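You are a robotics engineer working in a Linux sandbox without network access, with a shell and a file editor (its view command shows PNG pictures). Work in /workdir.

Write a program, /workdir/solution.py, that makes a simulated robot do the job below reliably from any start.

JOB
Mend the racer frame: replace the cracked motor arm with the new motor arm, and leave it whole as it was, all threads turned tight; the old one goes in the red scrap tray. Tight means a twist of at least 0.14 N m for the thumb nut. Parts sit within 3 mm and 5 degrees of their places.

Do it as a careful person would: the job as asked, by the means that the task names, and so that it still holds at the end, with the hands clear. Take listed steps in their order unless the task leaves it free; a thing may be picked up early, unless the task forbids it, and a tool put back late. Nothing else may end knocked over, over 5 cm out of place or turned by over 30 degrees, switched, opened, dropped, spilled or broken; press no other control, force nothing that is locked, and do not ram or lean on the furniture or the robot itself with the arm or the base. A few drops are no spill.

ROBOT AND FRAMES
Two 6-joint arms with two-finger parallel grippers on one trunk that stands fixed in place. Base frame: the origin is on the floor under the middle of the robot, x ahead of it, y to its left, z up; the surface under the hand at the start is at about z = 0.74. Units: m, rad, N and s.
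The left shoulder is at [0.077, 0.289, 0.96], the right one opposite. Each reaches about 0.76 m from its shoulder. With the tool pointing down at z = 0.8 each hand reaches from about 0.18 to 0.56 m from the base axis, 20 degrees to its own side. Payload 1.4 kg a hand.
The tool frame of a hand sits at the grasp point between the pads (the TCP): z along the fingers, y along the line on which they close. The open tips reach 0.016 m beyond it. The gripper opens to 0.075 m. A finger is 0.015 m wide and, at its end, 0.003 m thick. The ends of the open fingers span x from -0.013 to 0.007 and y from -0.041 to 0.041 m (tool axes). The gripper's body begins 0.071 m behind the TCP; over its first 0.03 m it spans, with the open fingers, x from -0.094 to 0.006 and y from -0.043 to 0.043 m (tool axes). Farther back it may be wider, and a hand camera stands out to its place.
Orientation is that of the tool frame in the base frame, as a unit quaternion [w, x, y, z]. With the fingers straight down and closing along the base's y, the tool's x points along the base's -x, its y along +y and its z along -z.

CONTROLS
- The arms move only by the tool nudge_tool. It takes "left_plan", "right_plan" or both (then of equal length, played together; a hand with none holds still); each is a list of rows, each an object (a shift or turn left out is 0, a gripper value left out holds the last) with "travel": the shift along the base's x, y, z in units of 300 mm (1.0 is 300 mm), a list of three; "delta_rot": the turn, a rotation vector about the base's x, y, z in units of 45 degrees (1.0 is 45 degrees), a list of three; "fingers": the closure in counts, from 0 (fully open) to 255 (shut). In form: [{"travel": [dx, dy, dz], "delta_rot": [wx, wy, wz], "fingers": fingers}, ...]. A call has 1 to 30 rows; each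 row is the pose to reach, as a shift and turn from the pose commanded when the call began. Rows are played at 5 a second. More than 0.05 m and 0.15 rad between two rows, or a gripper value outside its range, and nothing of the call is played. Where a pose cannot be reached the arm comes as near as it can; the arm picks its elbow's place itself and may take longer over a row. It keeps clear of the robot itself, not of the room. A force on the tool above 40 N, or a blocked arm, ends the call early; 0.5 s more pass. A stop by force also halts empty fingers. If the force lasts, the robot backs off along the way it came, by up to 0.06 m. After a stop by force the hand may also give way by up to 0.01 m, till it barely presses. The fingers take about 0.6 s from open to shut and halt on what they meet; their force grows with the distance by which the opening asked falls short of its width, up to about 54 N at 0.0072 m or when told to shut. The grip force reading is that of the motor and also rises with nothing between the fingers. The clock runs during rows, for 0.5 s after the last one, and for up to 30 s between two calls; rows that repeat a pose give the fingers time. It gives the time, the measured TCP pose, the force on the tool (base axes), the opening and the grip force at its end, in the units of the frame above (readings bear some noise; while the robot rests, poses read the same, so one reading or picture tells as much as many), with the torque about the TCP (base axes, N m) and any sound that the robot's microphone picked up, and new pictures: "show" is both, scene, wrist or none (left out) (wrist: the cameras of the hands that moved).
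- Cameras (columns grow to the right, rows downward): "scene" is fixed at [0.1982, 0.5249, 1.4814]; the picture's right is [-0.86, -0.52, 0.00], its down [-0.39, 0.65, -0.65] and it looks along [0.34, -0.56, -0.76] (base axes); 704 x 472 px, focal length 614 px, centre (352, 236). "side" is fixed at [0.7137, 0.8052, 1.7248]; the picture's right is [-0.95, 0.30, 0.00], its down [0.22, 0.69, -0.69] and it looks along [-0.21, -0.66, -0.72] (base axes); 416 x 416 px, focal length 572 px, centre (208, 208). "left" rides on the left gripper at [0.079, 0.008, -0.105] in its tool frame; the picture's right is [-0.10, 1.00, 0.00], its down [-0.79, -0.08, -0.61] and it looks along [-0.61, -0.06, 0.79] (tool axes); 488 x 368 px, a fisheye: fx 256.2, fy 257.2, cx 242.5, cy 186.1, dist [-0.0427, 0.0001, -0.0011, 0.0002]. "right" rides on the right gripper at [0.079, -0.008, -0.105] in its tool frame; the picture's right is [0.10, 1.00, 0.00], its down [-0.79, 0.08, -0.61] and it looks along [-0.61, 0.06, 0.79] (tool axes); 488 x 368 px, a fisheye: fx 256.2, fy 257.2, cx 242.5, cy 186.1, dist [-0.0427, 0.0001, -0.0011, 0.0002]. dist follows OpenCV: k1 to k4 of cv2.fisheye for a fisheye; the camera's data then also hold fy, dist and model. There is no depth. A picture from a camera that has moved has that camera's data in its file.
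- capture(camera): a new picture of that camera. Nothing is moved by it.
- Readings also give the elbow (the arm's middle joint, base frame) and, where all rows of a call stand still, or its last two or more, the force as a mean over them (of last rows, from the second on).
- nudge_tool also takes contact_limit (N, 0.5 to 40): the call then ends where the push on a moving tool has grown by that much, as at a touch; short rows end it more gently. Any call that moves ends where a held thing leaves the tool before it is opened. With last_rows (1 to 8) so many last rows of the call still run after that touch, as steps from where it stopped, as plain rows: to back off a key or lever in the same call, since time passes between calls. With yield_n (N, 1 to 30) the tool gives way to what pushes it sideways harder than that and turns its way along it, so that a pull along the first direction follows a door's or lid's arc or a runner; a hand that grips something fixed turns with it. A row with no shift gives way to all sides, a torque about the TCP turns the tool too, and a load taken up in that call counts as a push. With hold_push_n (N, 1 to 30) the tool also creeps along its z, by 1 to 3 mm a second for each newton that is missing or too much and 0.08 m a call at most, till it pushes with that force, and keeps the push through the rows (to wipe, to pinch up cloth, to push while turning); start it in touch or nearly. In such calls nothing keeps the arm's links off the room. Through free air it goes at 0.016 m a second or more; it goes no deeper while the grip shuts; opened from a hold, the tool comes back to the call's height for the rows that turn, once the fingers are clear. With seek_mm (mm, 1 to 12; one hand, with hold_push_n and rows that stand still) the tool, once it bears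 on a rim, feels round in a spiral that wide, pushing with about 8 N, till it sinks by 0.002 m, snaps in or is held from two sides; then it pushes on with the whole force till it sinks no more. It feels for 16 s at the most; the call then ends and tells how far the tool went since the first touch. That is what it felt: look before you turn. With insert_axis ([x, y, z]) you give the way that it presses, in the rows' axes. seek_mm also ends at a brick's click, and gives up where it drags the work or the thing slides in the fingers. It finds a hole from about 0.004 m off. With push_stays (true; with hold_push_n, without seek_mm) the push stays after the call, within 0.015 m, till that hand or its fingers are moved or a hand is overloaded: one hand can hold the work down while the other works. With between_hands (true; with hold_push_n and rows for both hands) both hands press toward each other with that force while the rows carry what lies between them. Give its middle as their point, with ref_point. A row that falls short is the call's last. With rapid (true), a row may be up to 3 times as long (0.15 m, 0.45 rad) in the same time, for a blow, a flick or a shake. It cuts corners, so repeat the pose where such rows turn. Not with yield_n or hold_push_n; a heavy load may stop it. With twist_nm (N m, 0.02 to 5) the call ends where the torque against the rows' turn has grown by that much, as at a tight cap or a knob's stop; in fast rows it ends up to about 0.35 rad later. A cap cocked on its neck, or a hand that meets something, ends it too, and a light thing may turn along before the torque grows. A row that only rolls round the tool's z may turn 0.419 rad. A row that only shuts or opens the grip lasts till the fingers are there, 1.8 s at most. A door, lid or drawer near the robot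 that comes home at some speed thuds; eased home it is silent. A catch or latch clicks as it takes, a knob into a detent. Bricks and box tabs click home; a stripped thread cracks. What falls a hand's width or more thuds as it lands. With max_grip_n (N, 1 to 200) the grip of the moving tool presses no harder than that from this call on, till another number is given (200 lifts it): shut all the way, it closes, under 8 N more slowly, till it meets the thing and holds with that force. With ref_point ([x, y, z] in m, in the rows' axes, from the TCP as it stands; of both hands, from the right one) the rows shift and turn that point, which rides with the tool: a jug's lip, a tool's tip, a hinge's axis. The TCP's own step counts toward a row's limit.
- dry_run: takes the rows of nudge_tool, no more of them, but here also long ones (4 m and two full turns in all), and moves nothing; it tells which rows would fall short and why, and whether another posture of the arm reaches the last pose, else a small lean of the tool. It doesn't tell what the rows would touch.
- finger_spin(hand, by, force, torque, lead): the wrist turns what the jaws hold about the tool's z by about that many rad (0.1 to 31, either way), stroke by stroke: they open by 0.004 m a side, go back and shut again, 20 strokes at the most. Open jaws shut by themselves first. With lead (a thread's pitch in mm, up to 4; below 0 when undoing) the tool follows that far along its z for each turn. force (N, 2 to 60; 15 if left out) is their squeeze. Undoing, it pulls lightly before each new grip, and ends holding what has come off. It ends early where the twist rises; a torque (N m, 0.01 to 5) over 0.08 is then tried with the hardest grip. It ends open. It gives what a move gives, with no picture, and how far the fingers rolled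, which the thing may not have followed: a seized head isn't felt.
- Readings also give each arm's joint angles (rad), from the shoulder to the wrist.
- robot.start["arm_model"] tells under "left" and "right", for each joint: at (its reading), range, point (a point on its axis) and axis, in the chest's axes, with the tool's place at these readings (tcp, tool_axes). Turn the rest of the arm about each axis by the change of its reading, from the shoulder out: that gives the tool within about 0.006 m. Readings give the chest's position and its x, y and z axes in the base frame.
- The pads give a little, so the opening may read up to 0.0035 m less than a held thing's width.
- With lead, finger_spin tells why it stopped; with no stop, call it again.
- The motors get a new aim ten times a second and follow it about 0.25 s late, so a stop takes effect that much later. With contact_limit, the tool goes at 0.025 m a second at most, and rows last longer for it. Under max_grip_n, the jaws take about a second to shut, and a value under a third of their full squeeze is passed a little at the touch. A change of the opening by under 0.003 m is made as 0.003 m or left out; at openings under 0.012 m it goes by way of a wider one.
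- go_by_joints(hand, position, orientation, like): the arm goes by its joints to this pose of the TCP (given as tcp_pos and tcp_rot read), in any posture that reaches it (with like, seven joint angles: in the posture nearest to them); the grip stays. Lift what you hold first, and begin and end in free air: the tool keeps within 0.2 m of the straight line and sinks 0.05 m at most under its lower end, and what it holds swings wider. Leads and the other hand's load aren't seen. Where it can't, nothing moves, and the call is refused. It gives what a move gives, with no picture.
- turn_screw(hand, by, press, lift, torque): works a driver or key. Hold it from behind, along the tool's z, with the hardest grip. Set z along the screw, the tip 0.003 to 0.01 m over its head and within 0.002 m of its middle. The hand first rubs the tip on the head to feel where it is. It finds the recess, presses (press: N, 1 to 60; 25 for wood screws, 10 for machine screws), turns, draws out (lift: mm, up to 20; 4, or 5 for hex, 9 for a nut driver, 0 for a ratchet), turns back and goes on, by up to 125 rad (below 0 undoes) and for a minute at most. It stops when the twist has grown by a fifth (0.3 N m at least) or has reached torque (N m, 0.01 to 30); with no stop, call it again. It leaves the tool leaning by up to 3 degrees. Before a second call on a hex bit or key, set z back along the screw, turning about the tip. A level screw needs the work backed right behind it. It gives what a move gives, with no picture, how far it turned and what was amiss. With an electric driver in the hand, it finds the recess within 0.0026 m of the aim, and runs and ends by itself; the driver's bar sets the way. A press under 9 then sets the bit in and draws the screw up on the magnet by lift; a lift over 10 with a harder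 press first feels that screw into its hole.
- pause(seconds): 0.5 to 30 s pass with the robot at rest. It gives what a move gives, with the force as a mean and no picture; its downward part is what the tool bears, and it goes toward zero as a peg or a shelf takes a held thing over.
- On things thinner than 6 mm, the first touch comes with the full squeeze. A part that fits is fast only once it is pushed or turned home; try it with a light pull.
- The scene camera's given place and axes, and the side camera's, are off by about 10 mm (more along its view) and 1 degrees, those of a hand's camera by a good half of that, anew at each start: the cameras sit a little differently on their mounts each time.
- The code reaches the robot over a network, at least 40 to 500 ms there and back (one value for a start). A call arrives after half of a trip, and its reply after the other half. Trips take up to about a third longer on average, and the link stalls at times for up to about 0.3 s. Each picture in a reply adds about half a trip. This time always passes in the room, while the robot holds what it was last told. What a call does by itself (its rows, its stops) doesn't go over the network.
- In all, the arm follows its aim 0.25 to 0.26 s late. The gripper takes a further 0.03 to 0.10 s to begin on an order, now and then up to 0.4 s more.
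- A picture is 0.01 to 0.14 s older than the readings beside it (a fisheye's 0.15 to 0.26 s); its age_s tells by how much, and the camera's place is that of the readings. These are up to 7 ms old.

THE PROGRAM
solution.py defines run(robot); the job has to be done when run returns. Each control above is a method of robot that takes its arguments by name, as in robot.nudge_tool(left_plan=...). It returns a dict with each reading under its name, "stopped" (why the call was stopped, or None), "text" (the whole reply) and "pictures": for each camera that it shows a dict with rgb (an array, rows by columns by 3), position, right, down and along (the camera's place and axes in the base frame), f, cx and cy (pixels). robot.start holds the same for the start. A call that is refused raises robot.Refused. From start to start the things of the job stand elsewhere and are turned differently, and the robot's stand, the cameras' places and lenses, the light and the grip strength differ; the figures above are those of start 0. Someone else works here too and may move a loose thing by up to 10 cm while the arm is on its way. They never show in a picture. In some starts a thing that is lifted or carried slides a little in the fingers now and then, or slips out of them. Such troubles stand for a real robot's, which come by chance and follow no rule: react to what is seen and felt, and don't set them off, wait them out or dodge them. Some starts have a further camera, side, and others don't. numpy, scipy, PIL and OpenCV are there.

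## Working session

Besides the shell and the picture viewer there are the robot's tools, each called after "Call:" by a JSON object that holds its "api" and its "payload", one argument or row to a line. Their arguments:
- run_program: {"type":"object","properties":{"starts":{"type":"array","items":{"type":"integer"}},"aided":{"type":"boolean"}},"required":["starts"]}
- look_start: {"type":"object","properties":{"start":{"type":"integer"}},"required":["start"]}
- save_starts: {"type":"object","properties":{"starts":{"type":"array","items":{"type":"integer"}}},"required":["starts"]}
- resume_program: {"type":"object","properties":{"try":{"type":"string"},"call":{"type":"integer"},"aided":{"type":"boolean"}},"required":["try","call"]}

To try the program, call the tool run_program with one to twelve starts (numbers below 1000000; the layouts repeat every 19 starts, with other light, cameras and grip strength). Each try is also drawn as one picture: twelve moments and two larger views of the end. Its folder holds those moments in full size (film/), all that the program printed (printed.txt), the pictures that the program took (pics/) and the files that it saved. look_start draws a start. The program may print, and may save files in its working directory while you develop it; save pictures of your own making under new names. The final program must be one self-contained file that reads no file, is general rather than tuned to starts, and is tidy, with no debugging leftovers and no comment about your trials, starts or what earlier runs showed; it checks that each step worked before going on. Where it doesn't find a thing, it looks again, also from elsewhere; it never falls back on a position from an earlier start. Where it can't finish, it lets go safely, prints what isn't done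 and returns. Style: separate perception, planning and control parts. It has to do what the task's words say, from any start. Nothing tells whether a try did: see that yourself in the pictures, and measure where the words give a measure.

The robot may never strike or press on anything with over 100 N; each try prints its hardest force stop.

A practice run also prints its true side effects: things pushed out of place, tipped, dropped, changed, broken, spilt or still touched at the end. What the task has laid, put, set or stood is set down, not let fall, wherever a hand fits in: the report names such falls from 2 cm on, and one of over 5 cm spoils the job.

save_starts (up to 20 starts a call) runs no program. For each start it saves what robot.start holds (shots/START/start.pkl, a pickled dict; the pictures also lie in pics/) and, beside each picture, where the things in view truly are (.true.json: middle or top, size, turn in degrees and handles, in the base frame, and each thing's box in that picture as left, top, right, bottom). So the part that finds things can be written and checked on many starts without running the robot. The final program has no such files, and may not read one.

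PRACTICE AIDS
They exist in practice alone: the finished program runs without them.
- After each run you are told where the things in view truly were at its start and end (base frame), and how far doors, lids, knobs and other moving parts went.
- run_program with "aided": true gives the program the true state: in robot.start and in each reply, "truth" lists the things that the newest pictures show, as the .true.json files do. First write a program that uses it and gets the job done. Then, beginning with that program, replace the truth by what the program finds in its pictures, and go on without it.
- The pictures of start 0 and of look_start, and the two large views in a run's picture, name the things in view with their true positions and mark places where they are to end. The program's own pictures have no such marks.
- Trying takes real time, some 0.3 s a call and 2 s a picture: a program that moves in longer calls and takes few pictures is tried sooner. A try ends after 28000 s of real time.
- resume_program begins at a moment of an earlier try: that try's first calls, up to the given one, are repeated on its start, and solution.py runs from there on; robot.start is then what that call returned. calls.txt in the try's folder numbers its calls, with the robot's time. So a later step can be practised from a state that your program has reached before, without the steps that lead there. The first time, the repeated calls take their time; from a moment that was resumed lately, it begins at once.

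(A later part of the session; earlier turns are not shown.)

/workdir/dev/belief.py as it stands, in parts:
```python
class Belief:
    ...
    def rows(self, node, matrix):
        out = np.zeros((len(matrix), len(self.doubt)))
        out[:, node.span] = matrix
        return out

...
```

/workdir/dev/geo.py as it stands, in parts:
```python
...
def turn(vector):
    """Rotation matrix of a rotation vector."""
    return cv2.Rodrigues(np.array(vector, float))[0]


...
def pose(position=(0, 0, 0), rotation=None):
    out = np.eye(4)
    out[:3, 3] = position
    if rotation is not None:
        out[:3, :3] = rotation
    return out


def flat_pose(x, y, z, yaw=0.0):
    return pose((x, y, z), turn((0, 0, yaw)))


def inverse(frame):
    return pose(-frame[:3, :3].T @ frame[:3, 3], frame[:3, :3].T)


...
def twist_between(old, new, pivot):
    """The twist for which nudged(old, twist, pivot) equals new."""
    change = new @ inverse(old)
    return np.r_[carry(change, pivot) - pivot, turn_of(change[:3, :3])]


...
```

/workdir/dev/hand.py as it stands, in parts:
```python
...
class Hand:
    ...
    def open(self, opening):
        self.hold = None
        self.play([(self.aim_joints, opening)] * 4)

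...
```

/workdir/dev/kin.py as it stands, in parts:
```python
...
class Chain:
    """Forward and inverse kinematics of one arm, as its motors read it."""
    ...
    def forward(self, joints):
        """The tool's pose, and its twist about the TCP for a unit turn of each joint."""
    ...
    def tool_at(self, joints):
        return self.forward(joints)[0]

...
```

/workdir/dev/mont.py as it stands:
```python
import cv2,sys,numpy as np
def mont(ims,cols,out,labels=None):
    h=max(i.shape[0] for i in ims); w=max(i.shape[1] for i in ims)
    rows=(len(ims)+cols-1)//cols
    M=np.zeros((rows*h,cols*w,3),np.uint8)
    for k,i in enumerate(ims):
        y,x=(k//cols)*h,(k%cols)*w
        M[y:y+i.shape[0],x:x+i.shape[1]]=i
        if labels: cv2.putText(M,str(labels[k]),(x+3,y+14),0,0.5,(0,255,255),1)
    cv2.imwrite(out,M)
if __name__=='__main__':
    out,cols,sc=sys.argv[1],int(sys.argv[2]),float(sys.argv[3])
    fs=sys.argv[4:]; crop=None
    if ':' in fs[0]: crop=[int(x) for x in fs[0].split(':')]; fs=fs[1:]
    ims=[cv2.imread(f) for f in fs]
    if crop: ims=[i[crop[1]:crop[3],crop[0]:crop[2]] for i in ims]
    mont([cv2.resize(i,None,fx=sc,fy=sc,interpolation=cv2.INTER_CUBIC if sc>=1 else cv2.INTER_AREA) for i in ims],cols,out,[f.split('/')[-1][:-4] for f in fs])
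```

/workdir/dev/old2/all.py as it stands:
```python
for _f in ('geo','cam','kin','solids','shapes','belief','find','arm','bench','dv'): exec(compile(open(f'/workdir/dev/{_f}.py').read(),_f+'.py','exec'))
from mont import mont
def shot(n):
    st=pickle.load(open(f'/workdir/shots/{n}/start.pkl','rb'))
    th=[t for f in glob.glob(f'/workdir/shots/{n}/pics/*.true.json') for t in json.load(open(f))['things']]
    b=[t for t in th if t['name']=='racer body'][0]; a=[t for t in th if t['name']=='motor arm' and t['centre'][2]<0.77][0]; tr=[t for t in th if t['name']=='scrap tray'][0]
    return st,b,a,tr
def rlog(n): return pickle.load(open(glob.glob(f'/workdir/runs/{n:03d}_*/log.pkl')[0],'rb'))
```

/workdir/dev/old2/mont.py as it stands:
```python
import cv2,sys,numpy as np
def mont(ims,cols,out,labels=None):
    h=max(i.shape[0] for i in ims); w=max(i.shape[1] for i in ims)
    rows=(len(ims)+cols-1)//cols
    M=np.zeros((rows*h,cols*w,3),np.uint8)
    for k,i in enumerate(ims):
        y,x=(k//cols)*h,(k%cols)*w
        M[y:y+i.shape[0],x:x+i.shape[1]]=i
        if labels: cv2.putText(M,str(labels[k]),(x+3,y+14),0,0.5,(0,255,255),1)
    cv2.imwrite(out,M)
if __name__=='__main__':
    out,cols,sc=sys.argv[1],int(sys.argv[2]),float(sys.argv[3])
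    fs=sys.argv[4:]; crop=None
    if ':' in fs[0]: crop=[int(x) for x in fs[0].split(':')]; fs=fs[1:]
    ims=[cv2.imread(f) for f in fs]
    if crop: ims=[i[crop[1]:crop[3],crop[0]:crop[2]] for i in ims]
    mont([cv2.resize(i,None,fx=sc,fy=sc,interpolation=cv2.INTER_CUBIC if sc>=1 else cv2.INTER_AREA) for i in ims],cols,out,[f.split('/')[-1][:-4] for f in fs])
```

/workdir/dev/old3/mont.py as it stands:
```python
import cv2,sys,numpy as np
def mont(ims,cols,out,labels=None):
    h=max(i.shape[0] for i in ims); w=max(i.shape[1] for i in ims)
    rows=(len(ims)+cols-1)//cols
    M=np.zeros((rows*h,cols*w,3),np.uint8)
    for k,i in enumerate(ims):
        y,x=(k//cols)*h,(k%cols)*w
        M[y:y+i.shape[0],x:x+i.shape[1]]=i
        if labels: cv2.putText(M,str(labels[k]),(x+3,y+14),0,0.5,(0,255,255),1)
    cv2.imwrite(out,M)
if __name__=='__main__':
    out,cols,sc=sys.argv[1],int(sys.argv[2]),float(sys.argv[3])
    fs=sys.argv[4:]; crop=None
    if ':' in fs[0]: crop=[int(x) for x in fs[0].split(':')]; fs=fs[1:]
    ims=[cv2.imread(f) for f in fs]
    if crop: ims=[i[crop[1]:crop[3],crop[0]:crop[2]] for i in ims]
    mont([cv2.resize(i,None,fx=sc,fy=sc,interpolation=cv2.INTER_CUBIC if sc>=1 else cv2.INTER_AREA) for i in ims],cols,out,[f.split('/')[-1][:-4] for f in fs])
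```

```bash
cd /workdir/dev; cat > t42.py <<'E'
exec(open('/workdir/dev/all.py').read())
from scipy.optimize import least_squares
D=pickle.load(open('looks.pkl','rb'))
for run,jig in (('014_start3',(0.48,0.15)),('014_start4',(0.53,0.15)),('014_start7',(0.53,0.05))):
    d=D[run]; last=None; rows=[]
    C=Chain.__new__(Chain); C.__dict__.update(d['chain']['left'])
    for r in d['rows']:
        if r['good']<420 or r['side']!='left' or r['q'][2]<0.6 or abs(r['F']).max()>3: continue
        if last is not None and np.abs(r['q']-last).max()<0.1: continue
        last=r['q']; rows.append(r)
    print(run,len(rows))
    for use in ('j','jm','jmg','jmb','jmgb'):
        def res(p):
            o=[]
            for r in rows:
                J=C.forward(r['q'])[1]
                M=pose(p[12:15]*('b' in use))@C.tool_at(r['q']+p[:6]-('g' in use)*p[15:21]*J[2])
                W=flat_pose(*jig,0.74)@r['cam']@inverse(rows[-1]['mount']@pose(p[6:9]*('m' in use),turn(p[9:12]*('m' in use))))
                o.append(twist_between(M,W,M[:3,3])/U*(1,1,1,4,4,4))
            return np.r_[np.ravel(o),p[:6]/0.04,p[6:9]/0.001,p[9:12]/0.005,p[12:15]/0.01,p[15:]/0.05]
        s=least_squares(res,np.zeros(21)); e=s.fun[:6*len(rows)].reshape(-1,6)
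        print('  %-5s'%use,'rms',np.sqrt((e**2).mean(0))/(1,1,1,4,4,4),'j',s.x[:6]*1000,'m',s.x[6:12]/U,'b',s.x[12:15]*1000,'g',s.x[16:20]*1000)
E
python3 t42.py
```

```text
014_start3 13
  j     rms [2.1 1.8 1.5 0.2 0.3 0.2] j [ 22.2 -11.1   9.7  -0.1  50.1  12.2] m [0. 0. 0. 0. 0. 0.] b [0. 0. 0.] g [0. 0. 0. 0.]
  jm    rms [1.6 1.5 1.5 0.2 0.2 0.2] j [20.1 -9.3 10.7 -5.7 50.4 10.9] m [-0.5 -0.2 -2.1  0.2  0.1  0.2] b [0. 0. 0.] g [0. 0. 0. 0.]
  jmg   rms [1.6 1.5 1.4 0.2 0.2 0.2] j [ 20.2 -16.5  26.8  -4.6  50.4  10.9] m [-0.5 -0.4 -2.   0.2  0.1  0.1] b [-0.  0.  0.] g [ 17.2 -73.2   2.    1.9]
  jmb   rms [1.4 1.3 1.  0.2 0.2 0.2] j [  3.1  11.1  10.1 -26.3  50.6  -5.9] m [-0.4 -0.8 -1.   0.2 -0.   0.1] b [-4.9 -6.5  9.5] g [0. 0. 0. 0.]
  jmgb  rms [1.4 1.1 0.9 0.2 0.2 0.2] j [  2.7  41.3  11.5 -32.8  50.4  -6.1] m [-0.5 -0.8 -1.   0.2 -0.   0.1] b [-6.7 -6.  13.3] g [-41.  -35.9   2.8   4.8]
014_start4 7
  j     rms [1.8 2.  1.3 0.3 0.2 0.2] j [ 14.5 -15.   21.7 -16.4  29.6 -33.4] m [0. 0. 0. 0. 0. 0.] b [0. 0. 0.] g [0. 0. 0. 0.]
  jm    rms [0.8 1.  1.2 0.3 0.2 0.2] j [ 13.2 -11.6  13.9 -13.   28.3 -32.5] m [-0.7 -1.8 -1.5  0.   0.   0.2] b [0. 0. 0.] g [0. 0. 0. 0.]
  jmg   rms [0.8 1.  1.2 0.3 0.2 0.2] j [ 13.2 -11.3  10.6 -12.9  28.3 -32.5] m [-0.7 -1.7 -1.5  0.  -0.   0.2] b [ 0. -0.  0.] g [ -0.4  13.3  -1.3 -18. ]
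  jmb   rms [0.6 0.9 1.2 0.3 0.2 0.2] j [  3.7 -13.5   8.9  -7.3  28.3 -41.5] m [-0.8 -1.1 -1.6  0.  -0.1  0.1] b [-2.1 -4.  -2.6] g [0. 0. 0. 0.]
  jmgb  rms [0.6 0.9 1.2 0.2 0.2 0.2] j [  3.5 -12.4   2.3  -6.3  28.5 -41.5] m [-0.8 -1.1 -1.5  0.  -0.1  0.1] b [-2.4 -4.  -2.5] g [  0.7  17.9  22.6 -26.8]
014_start7 3
  j     rms [0.7 2.1 0.4 0.3 0.1 0. ] j [ 11.1 -50.1  80.5 -70.4  10.5  15.4] m [0. 0. 0. 0. 0. 0.] b [0. 0. 0.] g [0. 0. 0. 0.]
  jm    rms [0.4 0.9 0.4 0.1 0.1 0. ] j [ 11.9 -51.1  79.8 -69.8   9.6  15.2] m [ 0.2 -1.1 -0.8  0.2 -0.  -0.1] b [0. 0. 0.] g [0. 0. 0. 0.]
  jmg   rms [0.4 0.9 0.4 0.1 0.1 0. ] j [ 11.9 -38.4  73.6 -70.2   9.6  15.2] m [ 0.2 -1.  -0.8  0.2 -0.  -0.1] b [ 0. -0.  0.] g [-27.9  28.8   1.4  -5.9]
  jmb   rms [0.5 0.7 0.3 0.1 0.1 0. ] j [  7.7 -12.8  -3.4 -26.5   9.7  10.8] m [ 0.3 -0.9 -1.   0.3 -0.  -0.1] b [-8.   2.3 -2.8] g [0. 0. 0. 0.]
  jmgb  rms [0.5 0.7 0.3 0.1 0.1 0. ] j [  7.7 -10.4  -2.3 -26.5   9.7  10.9] m [ 0.3 -0.9 -1.   0.3 -0.  -0.1] b [-7.9  2.2 -3.1] g [-7.4 -0.2  1.  -6.1]
```

```bash
cd /workdir/dev; wc -l geo.py cam.py kin.py solids.py shapes.py belief.py fit.py find.py arm.py bench.py plan.py hand.py skills.py job.py dv.py dbg.py opt.py; cat mk.sh; cat geo.py cam.py kin.py
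```

```text
  104 geo.py
   47 cam.py
   72 kin.py
  180 solids.py
   96 shapes.py
   97 belief.py
   89 fit.py
   68 find.py
   56 arm.py
  164 bench.py
  129 plan.py
  113 hand.py
  228 skills.py
  219 job.py
   35 dv.py
   86 dbg.py
    1 opt.py
 1784 total
#!/bin/bash
cd /workdir/dev; cat geo.py cam.py kin.py solids.py shapes.py belief.py fit.py find.py arm.py bench.py plan.py hand.py skills.py job.py "$@" > ../solution.py; python3 -m py_compile ../solution.py
import copy
import math
from dataclasses import dataclass
from functools import cached_property, partial

import cv2
import numpy as np
from scipy.spatial import ConvexHull
from scipy.spatial.transform import Rotation

MM = 1e-3
DEG = math.pi / 180
TABLE_HEIGHT = 0.74


def turn(vector):
    """Rotation matrix of a rotation vector."""
    return cv2.Rodrigues(np.array(vector, float))[0]


def turn_of(matrix):
    """Rotation vector of a rotation matrix."""
    return Rotation.from_matrix(matrix).as_rotvec()


def pose(position=(0, 0, 0), rotation=None):
    out = np.eye(4)
    out[:3, 3] = position
    if rotation is not None:
        out[:3, :3] = rotation
    return out


def flat_pose(x, y, z, yaw=0.0):
    return pose((x, y, z), turn((0, 0, yaw)))


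def inverse(frame):
    return pose(-frame[:3, :3].T @ frame[:3, 3], frame[:3, :3].T)


def carry(frame, points):
    """Points given in a frame, expressed in that frame's parent."""
    return np.asarray(points, float) @ frame[:3, :3].T + frame[:3, 3]


def raised(frame, height):
    return pose((0, 0, height)) @ frame


def yaw_of(frame):
    return math.atan2(frame[1, 0], frame[0, 0])


def tilt_of(frame):
    return math.acos(min(1.0, frame[2, 2]))


def levelled(frame, height):
    return flat_pose(frame[0, 3], frame[1, 3], height, yaw_of(frame))


def wrap(angle):
    return (angle + math.pi) % (2 * math.pi) - math.pi


def unit(vectors):
    return vectors / (np.linalg.norm(vectors, axis=-1, keepdims=True) + 1e-12)


def ramp(values, zero, one):
    return np.clip((values - zero) / (one - zero), 0, 1)


def nudged(frame, twist, pivot):
    """A frame shifted by twist[:3] and turned by twist[3:] about a pivot, all in its parent's axes."""
    rotation = turn(twist[3:])
    return pose(pivot + twist[:3] - rotation @ pivot, rotation) @ frame


def twist_between(old, new, pivot):
    """The twist for which nudged(old, twist, pivot) equals new."""
    change = new @ inverse(old)
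    return np.r_[carry(change, pivot) - pivot, turn_of(change[:3, :3])]


def adjoint(frame):
    """Matrix that expresses a twist about a frame's origin, in its axes, as one of its parent."""
    x, y, z = frame[:3, 3]
    out = np.zeros((6, 6))
    out[:3, :3] = out[3:, 3:] = frame[:3, :3]
    out[:3, 3:] = np.array([[0, -z, y], [z, 0, -x], [-y, x, 0]]) @ frame[:3, :3]
    return out


def spread(shift, angle):
    """Covariance of a twist from its standard deviations in millimetres and degrees."""
    return np.diag(np.r_[np.broadcast_to(shift, 3) * MM, np.broadcast_to(angle, 3) * DEG] ** 2)


def flat_spread(shift, angle):
    return spread((shift, shift, 0), (0, 0, angle))


class View:
    """One picture with its lens and the camera pose that the robot reports for it."""

    def __init__(self, picture):
        self.rgb = np.asarray(picture["rgb"], np.float32)
        self.focal = np.array([picture["f"], picture.get("fy", picture["f"])], float)
        self.fisheye = picture.get("model") == "fisheye"
        self.centre = np.array([picture["cx"], picture["cy"]], float) - (0.0 if self.fisheye else 0.5)
        self.dist = np.asarray(picture["dist"], float) if self.fisheye else np.zeros(4)
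        axes = np.column_stack([picture["right"], picture["down"], picture["along"]])
        self.reported = pose(picture["position"], Rotation.from_matrix(axes).as_matrix())

    def _bent(self, angle):
        square = angle * angle
        k = self.dist
        return angle * (1 + square * (k[0] + square * (k[1] + square * (k[2] + square * k[3]))))

    def project(self, points):
        """Pixels of points given in the camera's frame."""
        off_axis = np.hypot(points[..., 0], points[..., 1]) + 1e-12
        if self.fisheye:
            radius = self._bent(np.arctan2(off_axis, points[..., 2]))
        else:
            radius = off_axis / np.maximum(points[..., 2], 1e-6)
        return points[..., :2] * (radius / off_axis)[..., None] * self.focal + self.centre

    def rays(self, pixels):
        """Unit directions of pixels in the camera's frame."""
        plane = (np.asarray(pixels, float) - self.centre) / self.focal
        radius = np.linalg.norm(plane, axis=-1) + 1e-12
        angle = radius.copy() if self.fisheye else np.arctan(radius)
        for _ in range(6 if self.fisheye else 0):
            angle = np.minimum(angle + radius - self._bent(angle), 1.6)
        return np.concatenate([plane * (np.sin(angle) / radius)[..., None], np.cos(angle)[..., None]], -1)

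    def shows(self, pixels, margin=4):
        height, width = self.rgb.shape[:2]
        inside = (pixels >= margin).all(-1) & (pixels[..., 0] < width - margin) & (pixels[..., 1] < height - margin)
        if self.fisheye:
            inside &= np.linalg.norm((pixels - self.centre) / self.focal, axis=-1) < 0.96
        return inside

    def sample(self, pixels):
        """Colours at pixels of the shape (rows, columns, 2)."""
        return cv2.remap(self.rgb, pixels.astype(np.float32), None, cv2.INTER_LINEAR, borderMode=cv2.BORDER_REPLICATE)


MOVING_JOINTS = [0, 1, 3, 4, 5, 6]


class Chain:
    """Forward and inverse kinematics of one arm, as its motors read it."""

    def __init__(self, model, chest):
        self.zero = np.array(model["at"])[MOVING_JOINTS]
        self.limits = np.array(model["range"])[MOVING_JOINTS]
        self.points = carry(chest, np.array(model["point"])[MOVING_JOINTS])
        self.axes = unit(np.array(model["axis"])[MOVING_JOINTS] @ chest[:3, :3].T)
        tool_axes = Rotation.from_matrix(np.array(model["tool_axes"]).T).as_matrix()
        self.tool = chest @ pose(model["tcp"], tool_axes)

    def shifted(self, offsets):
        """The same arm with its joints lying off their readings by these offsets."""
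        other = copy.copy(self)
        other.zero = self.zero - offsets
        return other

    def forward(self, joints):
        """The tool's pose, and its twist about the TCP for a unit turn of each joint."""
        rotations = map(turn, self.axes * (joints - self.zero)[:, None])
        frame, axes, points = np.eye(4), np.empty((6, 3)), np.empty((6, 3))
        for i, rotation in enumerate(rotations):
            axes[i], points[i] = frame[:3, :3] @ self.axes[i], carry(frame, self.points[i])
            frame = frame @ pose(self.points[i] - rotation @ self.points[i], rotation)
        tool = frame @ self.tool
        return tool, np.hstack([np.cross(axes, tool[:3, 3] - points), axes]).T

    def tool_at(self, joints):
        return self.forward(joints)[0]

    def reconcile(self, joints, tool):
        """The joint angles that agree best with the joints' readings and the tool's, both of which are rounded."""
        modelled, jacobian = self.forward(joints)
        gain = jacobian.T @ np.linalg.inv(jacobian @ jacobian.T + spread(0.25, 0.08) / 0.001 ** 2)
        return joints + gain @ twist_between(modelled, tool, modelled[:3, 3])

    def margin(self, joints):
        return min((joints - self.limits[:, 0]).min(), (self.limits[:, 1] - joints).min())

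    def within(self, joints):
        return np.clip(joints, self.limits[:, 0] + 0.01, self.limits[:, 1] - 0.01)

    def guess(self, goal):
        """Rough joint angles for a pose: the first and the last joint turned as its bearing and heading ask."""
        bearings = [math.atan2(*(frame[:2, 3] - self.points[0, :2])[::-1]) for frame in (self.tool, goal)]
        swing = wrap(bearings[1] - bearings[0])
        joints = self.zero.copy()
        joints[0] += swing * np.sign(self.axes[0, 2])
        joints[5] = wrap(joints[5] + (yaw_of(goal) - yaw_of(self.tool) - swing) * np.sign(self.axes[5, 2]))
        return self.within(joints)

    def solve(self, goal, seed):
        """Joint angles for a tool pose, near a seed, and whether they reach it; if not, the position comes first."""
        joints = np.array(seed, float)
        weights = np.array([1, 1, 1, 0.05, 0.05, 0.05])
        low, high = self.limits.T + [[0.02], [-0.02]]
        for _ in range(40):
            tool, jacobian = self.forward(joints)
            error = twist_between(tool, goal, tool[:3, 3]) * weights
            jacobian = jacobian * weights[:, None]
            for _ in range(2):
                step = np.linalg.solve(jacobian.T @ jacobian + 1e-6 * np.eye(6), jacobian.T @ error)
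                jacobian = jacobian * ~(((joints <= low) & (step < 0)) | ((joints >= high) & (step > 0)))
            joints = np.clip(joints + step / max(1.0, np.abs(step).max() / 0.3), low, high)
            if np.abs(step).max() < 1e-4:
                break
        return joints, bool(np.linalg.norm(error) < 1e-4)
```

```bash
cd /workdir/dev; cat solids.py shapes.py belief.py
```

```text
# Typical look of each material: log brightness, log blue over red, log green over the other two.
LOOKS = {"table": (4.85, 0.29, 0.0), "metal": (5.0, 0.0, 0.0), "dark": (3.9, 0.0, 0.0), "black": (3.2, 0.0, 0.0),
         "green": (4.5, -0.55, 0.8), "purple": (4.15, 0.65, -0.7), "red": (4.65, -1.2, -0.6), "shiny": (4.6, 0.0, 0.0)}
MATERIALS = list(LOOKS) + ["unknown"]
SHINY, UNKNOWN = MATERIALS.index("shiny"), MATERIALS.index("unknown")
LOOK_TABLE = np.array(list(LOOKS.values()))
LOOK_SPREAD = np.array([0.45, 0.12, 0.12])
EDGE_STEP = 2 * MM


def look_of(rgb):
    """Brightness and two hue measures, on log scales so that shade and colour cast become offsets."""
    red, green, blue = np.moveaxis(np.log(rgb + 8.0), -1, 0)
    return np.stack([np.log(rgb.mean(-1) + 8.0), blue - red, green - (red + blue) / 2], -1)


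def circle(x, y, z, radius, count=None):
    """Points and tangents around a level circle."""
    count = count or max(12, round(2 * math.pi * radius / EDGE_STEP * 1.5))
    angles = np.arange(count) * 2 * math.pi / count
    spokes = np.column_stack([np.cos(angles), np.sin(angles), np.zeros(count)])
    return (x, y, z) + spokes * radius, np.cross((0, 0, 1), spokes)


class Solid:
    """A convex piece of a model, perhaps with upright holes, and sample points along its sharp edges."""

    def __init__(self, corners, material, lines=(), holes=()):
        corners = np.asarray(corners, float)
        self.planes = np.unique(ConvexHull(corners).equations.round(9), axis=0)
        self.middle = (corners.min(0) + corners.max(0)) / 2
        self.radius = np.linalg.norm(corners - self.middle, axis=1).max()
        self.material, self.holes = MATERIALS.index(material), np.array(holes).reshape(-1, 3) * MM
        edges = [(np.empty((0, 3)), np.empty((0, 3)))]
        for start, end in lines:
            count = max(1, round(np.linalg.norm(end - start) / EDGE_STEP))
            edges.append((start + ((np.arange(count) + 0.5) / count)[:, None] * (end - start),
                          np.tile(unit(end - start), (count, 1))))
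        edges += [circle(x, y, z, radius) for x, y, radius in self.holes for z in (corners[:, 2].min(), corners[:, 2].max())]
        self.points, self.tangents = map(np.vstack, zip(*edges))

    def edges(self, eye):
        return self.points, self.tangents

    def hits(self, eye, rays):
        """Which rays from the eye meet the solid, and how far they run before they do."""
        offset = self.middle - eye
        along = rays @ offset
        near = np.flatnonzero((offset @ offset - along ** 2 < self.radius ** 2) & (along > -self.radius))
        if not len(near):
            return near, near
        rays = rays[near]
        slope = rays @ self.planes[:, :3].T + 1e-12
        crossing = -(self.planes[:, :3] @ eye + self.planes[:, 3]) / slope
        enter = np.where(slope < 0, crossing, -np.inf).max(1)
        leave = np.where(slope > 0, crossing, np.inf).min(1)
        for x, y, radius in self.holes:
            spot = eye[:2] + enter[:, None] * rays[:, :2] - (x, y)
            room = np.maximum(radius ** 2 - (spot ** 2).sum(1), 0)
            speed, drift = (rays[:, :2] ** 2).sum(1) + 1e-12, (spot * rays[:, :2]).sum(1)
            enter = enter + (room > 0) * (np.sqrt(drift ** 2 + speed * room) - drift) / speed
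        met = (enter < leave) & (enter > 0)
        return near[met], enter[met]


class Block(Solid):
    """An upright box, given by its spans in millimetres and a turn about z."""

    def __init__(self, xs, ys, zs, material, yaw=0.0, holes=()):
        ring = [(xs[0], ys[0]), (xs[1], ys[0]), (xs[1], ys[1]), (xs[0], ys[1])]
        low, high = (np.array([(x, y, z) for x, y in ring]) * MM @ turn((0, 0, yaw)).T for z in zs)
        lines = [(rim[i - 1], rim[i]) for rim in (low, high) for i in range(4)] + list(zip(low, high))
        super().__init__(np.vstack([low, high]), material, () if material in ("unknown", "table") else lines, holes)


class Drum(Solid):
    """An upright cylinder, given in millimetres."""

    def __init__(self, x, y, radius, zs, material):
        self.axis, self.rim, self.zs = np.array([x, y]) * MM, radius * MM, np.array(zs) * MM
        super().__init__(np.vstack([circle(*self.axis, z, self.rim * 1.006, 20)[0] for z in self.zs]), material)
        if self.material != UNKNOWN:
            self.points, self.tangents = map(np.vstack, zip(*[circle(*self.axis, z, self.rim) for z in self.zs]))

    def edges(self, eye):
        offset = eye[:2] - self.axis
        count = round((self.zs[1] - self.zs[0]) / EDGE_STEP * 1.5)
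        if self.material == UNKNOWN or not count or np.linalg.norm(offset) < 1.5 * self.rim:
            return self.points, self.tangents
        half = math.acos(self.rim / np.linalg.norm(offset))
        heights = self.zs[0] + (np.arange(count) + 0.5) / count * (self.zs[1] - self.zs[0])
        sides = [(self.axis[0] + self.rim * math.cos(angle), self.axis[1] + self.rim * math.sin(angle), z)
                 for angle in math.atan2(offset[1], offset[0]) + np.array([-half, half]) for z in heights]
        return np.vstack([self.points, sides]), np.vstack([self.tangents, np.tile((0, 0, 1), (2 * count, 1))])


def first_hits(shapes, frames, rays):
    """Depth and material of what each camera ray meets first, for shapes at poses in the camera's frame."""
    depth, material = np.full(len(rays), np.inf), np.full(len(rays), UNKNOWN)
    for shape, frame in zip(shapes, frames):
        eye, local = inverse(frame)[:3, 3], rays @ frame[:3, :3]
        for solid in shape:
            which, reach = solid.hits(eye, local)
            nearer = reach < depth[which]
            depth[which[nearer]], material[which[nearer]] = reach[nearer], solid.material
    return depth, material


class Outline:
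    """The edges that a picture should show of the first few shapes, each with the change of look expected across it."""

    def __init__(self, view, shapes, frames, count):
        edges = [(*solid.edges(inverse(frames[number])[:3, 3]), number, solid.material)
                 for number in range(count) for solid in shapes[number]]
        self.view = view
        self.points, tangents = (np.vstack([edge[k] for edge in edges]) for k in (0, 1))
        self.owner, own = (np.concatenate([np.full(len(edge[0]), edge[k]) for edge in edges]) for k in (2, 3))
        seen = self.seen(frames)
        pixels = view.project(seen)
        keep = np.flatnonzero(view.shows(pixels, 7) & (seen[:, 2] > 0))
        ahead = seen[keep] + 1e-4 * np.einsum("eij,ej->ei", frames[self.owner[keep], :3, :3], tangents[keep])
        normals = unit(view.project(ahead) - pixels[keep])[:, ::-1] * (1, -1)
        probes = pixels[keep] + normals * np.array([0, -0.8, 0.8, -2.2, 2.2])[:, None, None]
        depth, material = (hit.reshape(5, -1) for hit in first_hits(shapes, frames, view.rays(probes.reshape(-1, 2))))
        plain = ((depth[0] > np.linalg.norm(seen[keep], axis=1) - 0.7 * MM) & (material[1] != material[2])
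                 & (material[1] == material[3]) & (material[2] == material[4])
                 & (material[1:3] == own[keep]).any(0) & (material[1:3] != UNKNOWN).all(0))
        self.points, self.owner, self.normals = self.points[keep[plain]], self.owner[keep[plain]], normals[plain]
        sides = material[1:3, plain]
        self.either_way = (sides == SHINY).any(0)
        change = LOOK_TABLE[sides[1]] - LOOK_TABLE[sides[0]]
        weights = change / LOOK_SPREAD ** 2
        self.weights = weights / (weights * change).sum(1, keepdims=True)

    def thin_out(self, most):
        step = max(1, math.ceil(len(self.points) / most))
        for name in ("points", "owner", "normals", "either_way", "weights"):
            setattr(self, name, getattr(self, name)[::step])

    def seen(self, frames):
        frames = frames[self.owner]
        return np.einsum("eij,ej->ei", frames[:, :3, :3], self.points) + frames[:, :3, 3]

    def _rise(self, change):
        """How much of the expected change of look is there, for changes of the shape (edges, trials, 3)."""
        return np.where(self.either_way[:, None], np.linalg.norm(change / LOOK_SPREAD, axis=-1),
                        np.einsum("etc,ec->et", change, self.weights))

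    def support(self, pixels):
        """How well the picture shows each edge at trial pixels of the shape (edges, trials, 2), from 0 to 1."""
        step = 1.8 * self.normals[:, None]
        change = look_of(self.view.sample(pixels + step)) - look_of(self.view.sample(pixels - step))
        return np.clip(self._rise(change) / 0.6, 0, 1) * self.view.shows(pixels)

    def match(self, frames, reach):
        """The picture's edge near each model edge, within a reach in pixels, and how clear it is."""
        pixels, rows = self.view.project(self.seen(frames)), np.arange(len(self.points))[:, None]
        steps = np.arange(-reach - 3.5, reach + 3.6, 0.5)
        line = pixels[:, None] + steps[:, None] * self.normals[:, None]
        aside = self.normals[:, None, ::-1] * (1, -1)
        colours = sum(self.view.sample(line + shift * aside) for shift in (-0.8, 0, 0.8)) / 3
        looks = look_of(colours)
        rise = self._rise(looks[:, 6:] - looks[:, :-6])[:, 4:-4]
        score = np.sqrt(np.clip(rise, 0, 1.5)) * np.exp(-0.5 * (steps[7:-7] / (1.3 * reach)) ** 2)
        best = score.argmax(1)[:, None]
        around = colours[rows, best + 7 + np.arange(-5, 6)]
        slope = np.einsum("etc,ec->et", np.diff(around, axis=1), unit(around[:, 8] - around[:, 2]))
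        slope = np.maximum(slope - 0.35 * slope.max(1, keepdims=True), 0)
        offset = steps[best[:, 0] + 7] + slope @ np.arange(-2.25, 2.3, 0.5) / (slope.sum(1) + 1e-9)
        return pixels + offset[:, None] * self.normals, ramp(rise[rows, best][:, 0], 0.15, 0.5)

    def gaps(self, frames, found):
        """Distance in pixels from each found edge to the model's, and its slope for a twist of the edge's owner."""
        seen = self.seen(frames)
        pixels = self.view.project(seen + np.vstack([np.zeros(3), np.eye(3) * 1e-6])[:, None])
        gaps = ((pixels - found) * self.normals).sum(-1)
        slope = np.einsum("ie,eij->ej", (gaps[1:] - gaps[0]) / 1e-6, frames[self.owner, :3, :3])
        return gaps[0], np.hstack([slope, np.cross(self.points, slope)])


MOTOR_AT, PINS_AT, STUDS_AT = 112, (18, 42), (-52, 52)
SEAT_YAWS = [(45 + 90 * k) * DEG for k in range(4)]
ARM_SEATS = [flat_pose(0, 0, 23 * MM, yaw) for yaw in SEAT_YAWS]
PLATE_SEAT = flat_pose(0, 0, 29 * MM)
NUT_SEATS = [flat_pose(x * MM, 0, 33 * MM) for x in STUDS_AT]
THREAD_PITCH, THREAD_TURNS = 1 * MM, 6
TRAY_FLOOR = 4 * MM

TABLE_SHAPE = [Block((-1500, 1500), (-1500, 1500), (-20, 0), "table")]
BACKDROP_SHAPE = [Solid(np.array([(x, y, z) for x in (-0.9, 0.9) for y in (-0.9, 0.9) for z in (0.3, 0.31)]), "metal")]
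JIG_SHAPE = [Block((-101, 101), (-101, 101), (0, 4), "metal"), Block((-36, 36), (-27, 27), (4, 20.5), "unknown"),
             *(Drum(MOTOR_AT * math.cos(yaw), MOTOR_AT * math.sin(yaw), 14.5, (4, 23), "unknown") for yaw in SEAT_YAWS)]
BODY_SHAPE = [Block((-65, 65), (-22, 22), (20.5, 23), "dark"),
              *(Block((0, 49), (-9, 9), (20.5, 23), "dark", yaw) for yaw in SEAT_YAWS),
              *(Drum(r * math.cos(yaw), r * math.sin(yaw), 1.45, (29, 29.1), "metal") for yaw in SEAT_YAWS for r in PINS_AT),
              *(Drum(x, 0, 5.9, (23, 28.9), "red") for x in STUDS_AT),
              *(Drum(x, 0, 2.4, (28.9, 39.2), "metal") for x in STUDS_AT)]
ARM_SHAPE = [Block((12, MOTOR_AT), (-8, 8), (0, 6), "dark", holes=[(r, 0, 2.9) for r in PINS_AT]),
             Drum(MOTOR_AT, 0, 15, (0, 6), "dark"), Drum(MOTOR_AT, 0, 13, (6, 9.3), "dark"),
             Drum(MOTOR_AT, 0, 14, (9.3, 20.3), "purple"), Drum(MOTOR_AT, 0, 12.5, (20.3, 23.5), "unknown"),
             Drum(MOTOR_AT, 0, 3, (23, 35), "unknown")]
CRACKED_SHAPE = ARM_SHAPE + [Block((47, 69), (-9, 9), (-1, 7), "unknown"), Block((69, 89.6), (-8.5, 8.5), (-0.5, 6.5), "red")]
PLATE_SHAPE = [Block((-65.2, 65.2), (-22, 22), (0, 3.3), "green", holes=[(x, 0, 3.55) for x in STUDS_AT]),
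               Block((-16, 16), (-15, 15), (3.3, 20), "green")]
NUT_SHAPE = [Drum(0, 0, 10.9, (5.5, 15.5), "shiny"), Drum(0, 0, 8, (0, 5.5), "unknown"), Drum(0, 0, 3.25, (15.4, 15.55), "black")]
TRAY_SHAPE = [Block((-94, 94), (-64.5, 64.5), (0, 3.5), "red"),
              *(Block(xs, (-64.5, 64.5), (0, 28), "red") for xs in ((-94, -88), (88, 94))),
              *(Block((-94, 94), ys, (0, 28), "red") for ys in ((-64.5, -58), (58, 64.5)))]

# Cuts through a finger in the tool's frame, in millimetres: z, near x, far x, thickness.
FINGER_CUTS = [(16, 5.5, -5.3, 2.6), (5, 6, -15.5, 4.1), (-12, 6, -27.6, 7.1), (-46, 6, -64, 21.4)]


def finger_rings(opening, side, grow):
    return [np.array([(x, side * (opening / MM / 2 + y), z + grow) for x, y in
                      ((near + grow, -grow), (near + grow, thick + grow), (far - grow, 2.3), (far - grow, -grow))]) * MM
            for z, near, far, thick in FINGER_CUTS]


def finger_shapes(opening, exact=False):
    """Both fingers in the tool's frame: exact, or grown a little as a cover for what they hide."""
    solids = [Block((-96, 14), (-80, 80), (-80, -44), "unknown")]
    for side in (-1, 1):
        rings = finger_rings(opening, side, 0.0 if exact else 0.8)
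        for low, high in zip(rings, rings[1:]):
            lines = [(low[1], high[1]), (low[3], high[3])] + ([(low[0], low[1]), (low[0], low[3])] if low is rings[0] else [])
            solids.append(Solid(np.vstack([low, high]), "dark" if exact else "unknown", lines if exact else ()))
    return solids


def pairs(points):
    """Points with their mirror images across both level axes."""
    return sorted({(i * x, j * y, z) for x, y, z in points for i in (-1, 1) for j in (-1, 1)})


def ring(radius, z, count=8):
    return [tuple(point) for point in circle(0, 0, z, radius, count)[0]]


@dataclass(eq=False)
class Kind:
    """A kind of thing, in millimetres."""

    name: str
    shape: list
    marks: dict  # spots by which it is recognised from above, by the look they must have
    symmetry: int = 1  # how often it looks the same in a full turn; 0 if it is round
    spine: tuple = (0,)  # places along its x axis that cover its footprint
    holes: tuple = (0,)  # places along its x axis that have to line up when it is fitted
    depth: float = 0  # how far it sinks over its pins or studs
    spot: tuple = (0, 0, 0)  # where the fingertips take it
    width: float = 0  # its width there
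    height: float = 0  # its height there


RACER_MARKS = {"green": pairs([(0, 0, 49), (30, 0, 33), (30, 14, 33), (45, 17, 33), (60, 17, 33)]),
               "purple": pairs([(79, 79, 39)]),
               "grey": pairs([(35, 35, 29), (0, 50, 6), (25, 80, 6), (85, 30, 6)]),
               "table": pairs([(0, 122, 0), (30, 122, 0), (122, 0, 0), (122, 30, 0)])}
ARM_MARKS = {"purple": [(MOTOR_AT, 0, 16)], "grey": [(x, 0, 5) for x in (26, 32, 52, 60, 68, 76)],
             "table": [(x, y, 0) for x in (15, 35, 55) for y in (-18, 18)] + [(0, 0, 0)]}
ARM = Kind("motor arm", ARM_SHAPE, ARM_MARKS, 1, (15, 50, 85, 115), PINS_AT, 6, (65, 0, 0.7), 16, 6)
CRACKED = Kind("cracked motor arm", CRACKED_SHAPE,
               {"purple": [(MOTOR_AT, 0, 16)], "grey": [(x, 0, 5) for x in (20, 26, 32, 38)], "red": [(75, 0, 6), (83, 0, 6)]},
               1, ARM.spine, PINS_AT, 6, (65, 0, 0), 16, 6)
PLATE = Kind("clamp plate", PLATE_SHAPE,
             {"green": pairs([(0, 0, 20), (35, 0, 4), (35, 16, 4), (60, 16, 4)]),
              "not green": pairs([(74, 0, 0), (74, 15, 0), (40, 31, 0), (60, 31, 0)])},
             2, (-55, -20, 20, 55), STUDS_AT, 10.5, (0, 0, 7), 30, 20)
NUT = Kind("thumb nut", NUT_SHAPE, {"grey": ring(6.5, 16), "black": [(0, 0, 16)], "table": ring(26, 0)},
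           0, spot=(0, 0, 4), width=21, height=16)
TRAY = Kind("scrap tray", TRAY_SHAPE,
            {"red": pairs([(0, 0, 4), (40, 20, 4), (90, 0, 28), (90, 40, 28), (0, 60, 28), (70, 60, 28)]),
             "not red": pairs([(106, 0, 14), (106, 45, 14), (0, 77, 14), (70, 77, 14)])}, 2)


class Belief:
    """One joint Gaussian estimate of the errors of the arms and the poses of the cameras and parts."""

    def __init__(self):
        self.nodes, self.doubt = [], np.zeros((0, 0))

    def enrol(self, node, covariance):
        size = len(self.doubt)
        node.span = slice(size, size + len(covariance))
        self.nodes.append(node)
        self.doubt = np.pad(self.doubt, (0, len(covariance)))
        self.loosen(node, covariance)

    def loosen(self, node, covariance):
        self.doubt[node.span, node.span] += covariance

    def restate(self, node, rows):
        """Let a node's error become this linear function of all the errors."""
        self.doubt[node.span] = rows @ self.doubt
        self.doubt[:, node.span] = self.doubt @ rows.T

    def rows(self, node, matrix):
        out = np.zeros((len(matrix), len(self.doubt)))
        out[:, node.span] = matrix
        return out

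    def remember(self):
        return [node.state for node in self.nodes], self.doubt.copy()

    def recall(self, memory, change=None):
        """Go back to a remembered estimate, moved by a change of the errors if one is given."""
        states, doubt = memory
        self.doubt = doubt.copy()
        for node, state in zip(self.nodes, states):
            node.state = state if change is None else node.shifted(state, change[node.span])

    def explain(self, slope, twist, slack=spread(0.01, 0.01)):
        """The likeliest change of the errors that gives a twist, which depends on them by this slope."""
        return self.doubt @ slope.T @ np.linalg.solve(slope @ self.doubt @ slope.T + slack, twist)


class Body:
    """A part or a camera: a pose relative to its parent, or to the room if it has none."""

    def __init__(self, belief, shape=(), frame=None, parent=None, covariance=np.zeros((6, 6))):
        self.belief, self.shape, self.parent = belief, shape, parent
        self.placed = frame is not None
        self.state = frame if self.placed else np.eye(4)
        belief.enrol(self, covariance)

    @staticmethod
    def shifted(state, twist):
        return state @ pose(twist[:3], turn(twist[3:]))

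    @property
    def world(self):
        return self.parent.world @ self.state if self.parent else self.state

    def slope(self):
        """The body's twist in the room for a unit change of each error."""
        own = self.belief.rows(self, adjoint(self.world))
        return own + self.parent.slope() if self.parent else own

    def slope_against(self, other):
        return adjoint(inverse(self.world)) @ (self.slope() - other.slope() if other else self.slope())

    def put(self, frame, covariance, parent=None):
        """Forget what was known of the pose, and assume this one."""
        self.belief.restate(self, self.belief.rows(self, np.zeros((6, 6))))
        self.belief.loosen(self, covariance)
        self.state, self.parent, self.placed = frame, parent, True

    def attach(self, parent):
        """From now on the body moves with this parent."""
        self.belief.restate(self, self.slope_against(parent))
        self.state, self.parent = inverse(parent.world) @ self.world, parent

    def loosen(self, covariance, pivot=(0, 0, 0)):
        """Allow for a chance movement about a point of the body."""
        about = adjoint(pose(pivot))
        self.belief.loosen(self, about @ covariance @ about.T)


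class Part(Body):
    """A body that can be picked up or moved."""

    def __init__(self, belief, kind):
        super().__init__(belief, kind.shape)
        self.kind = kind

    def spine(self):
        return carry(self.world, [(x * MM, 0, 0) for x in self.kind.spine])

    def holes(self):
        return np.array([(x * MM, 0, 0) for x in self.kind.holes])
```

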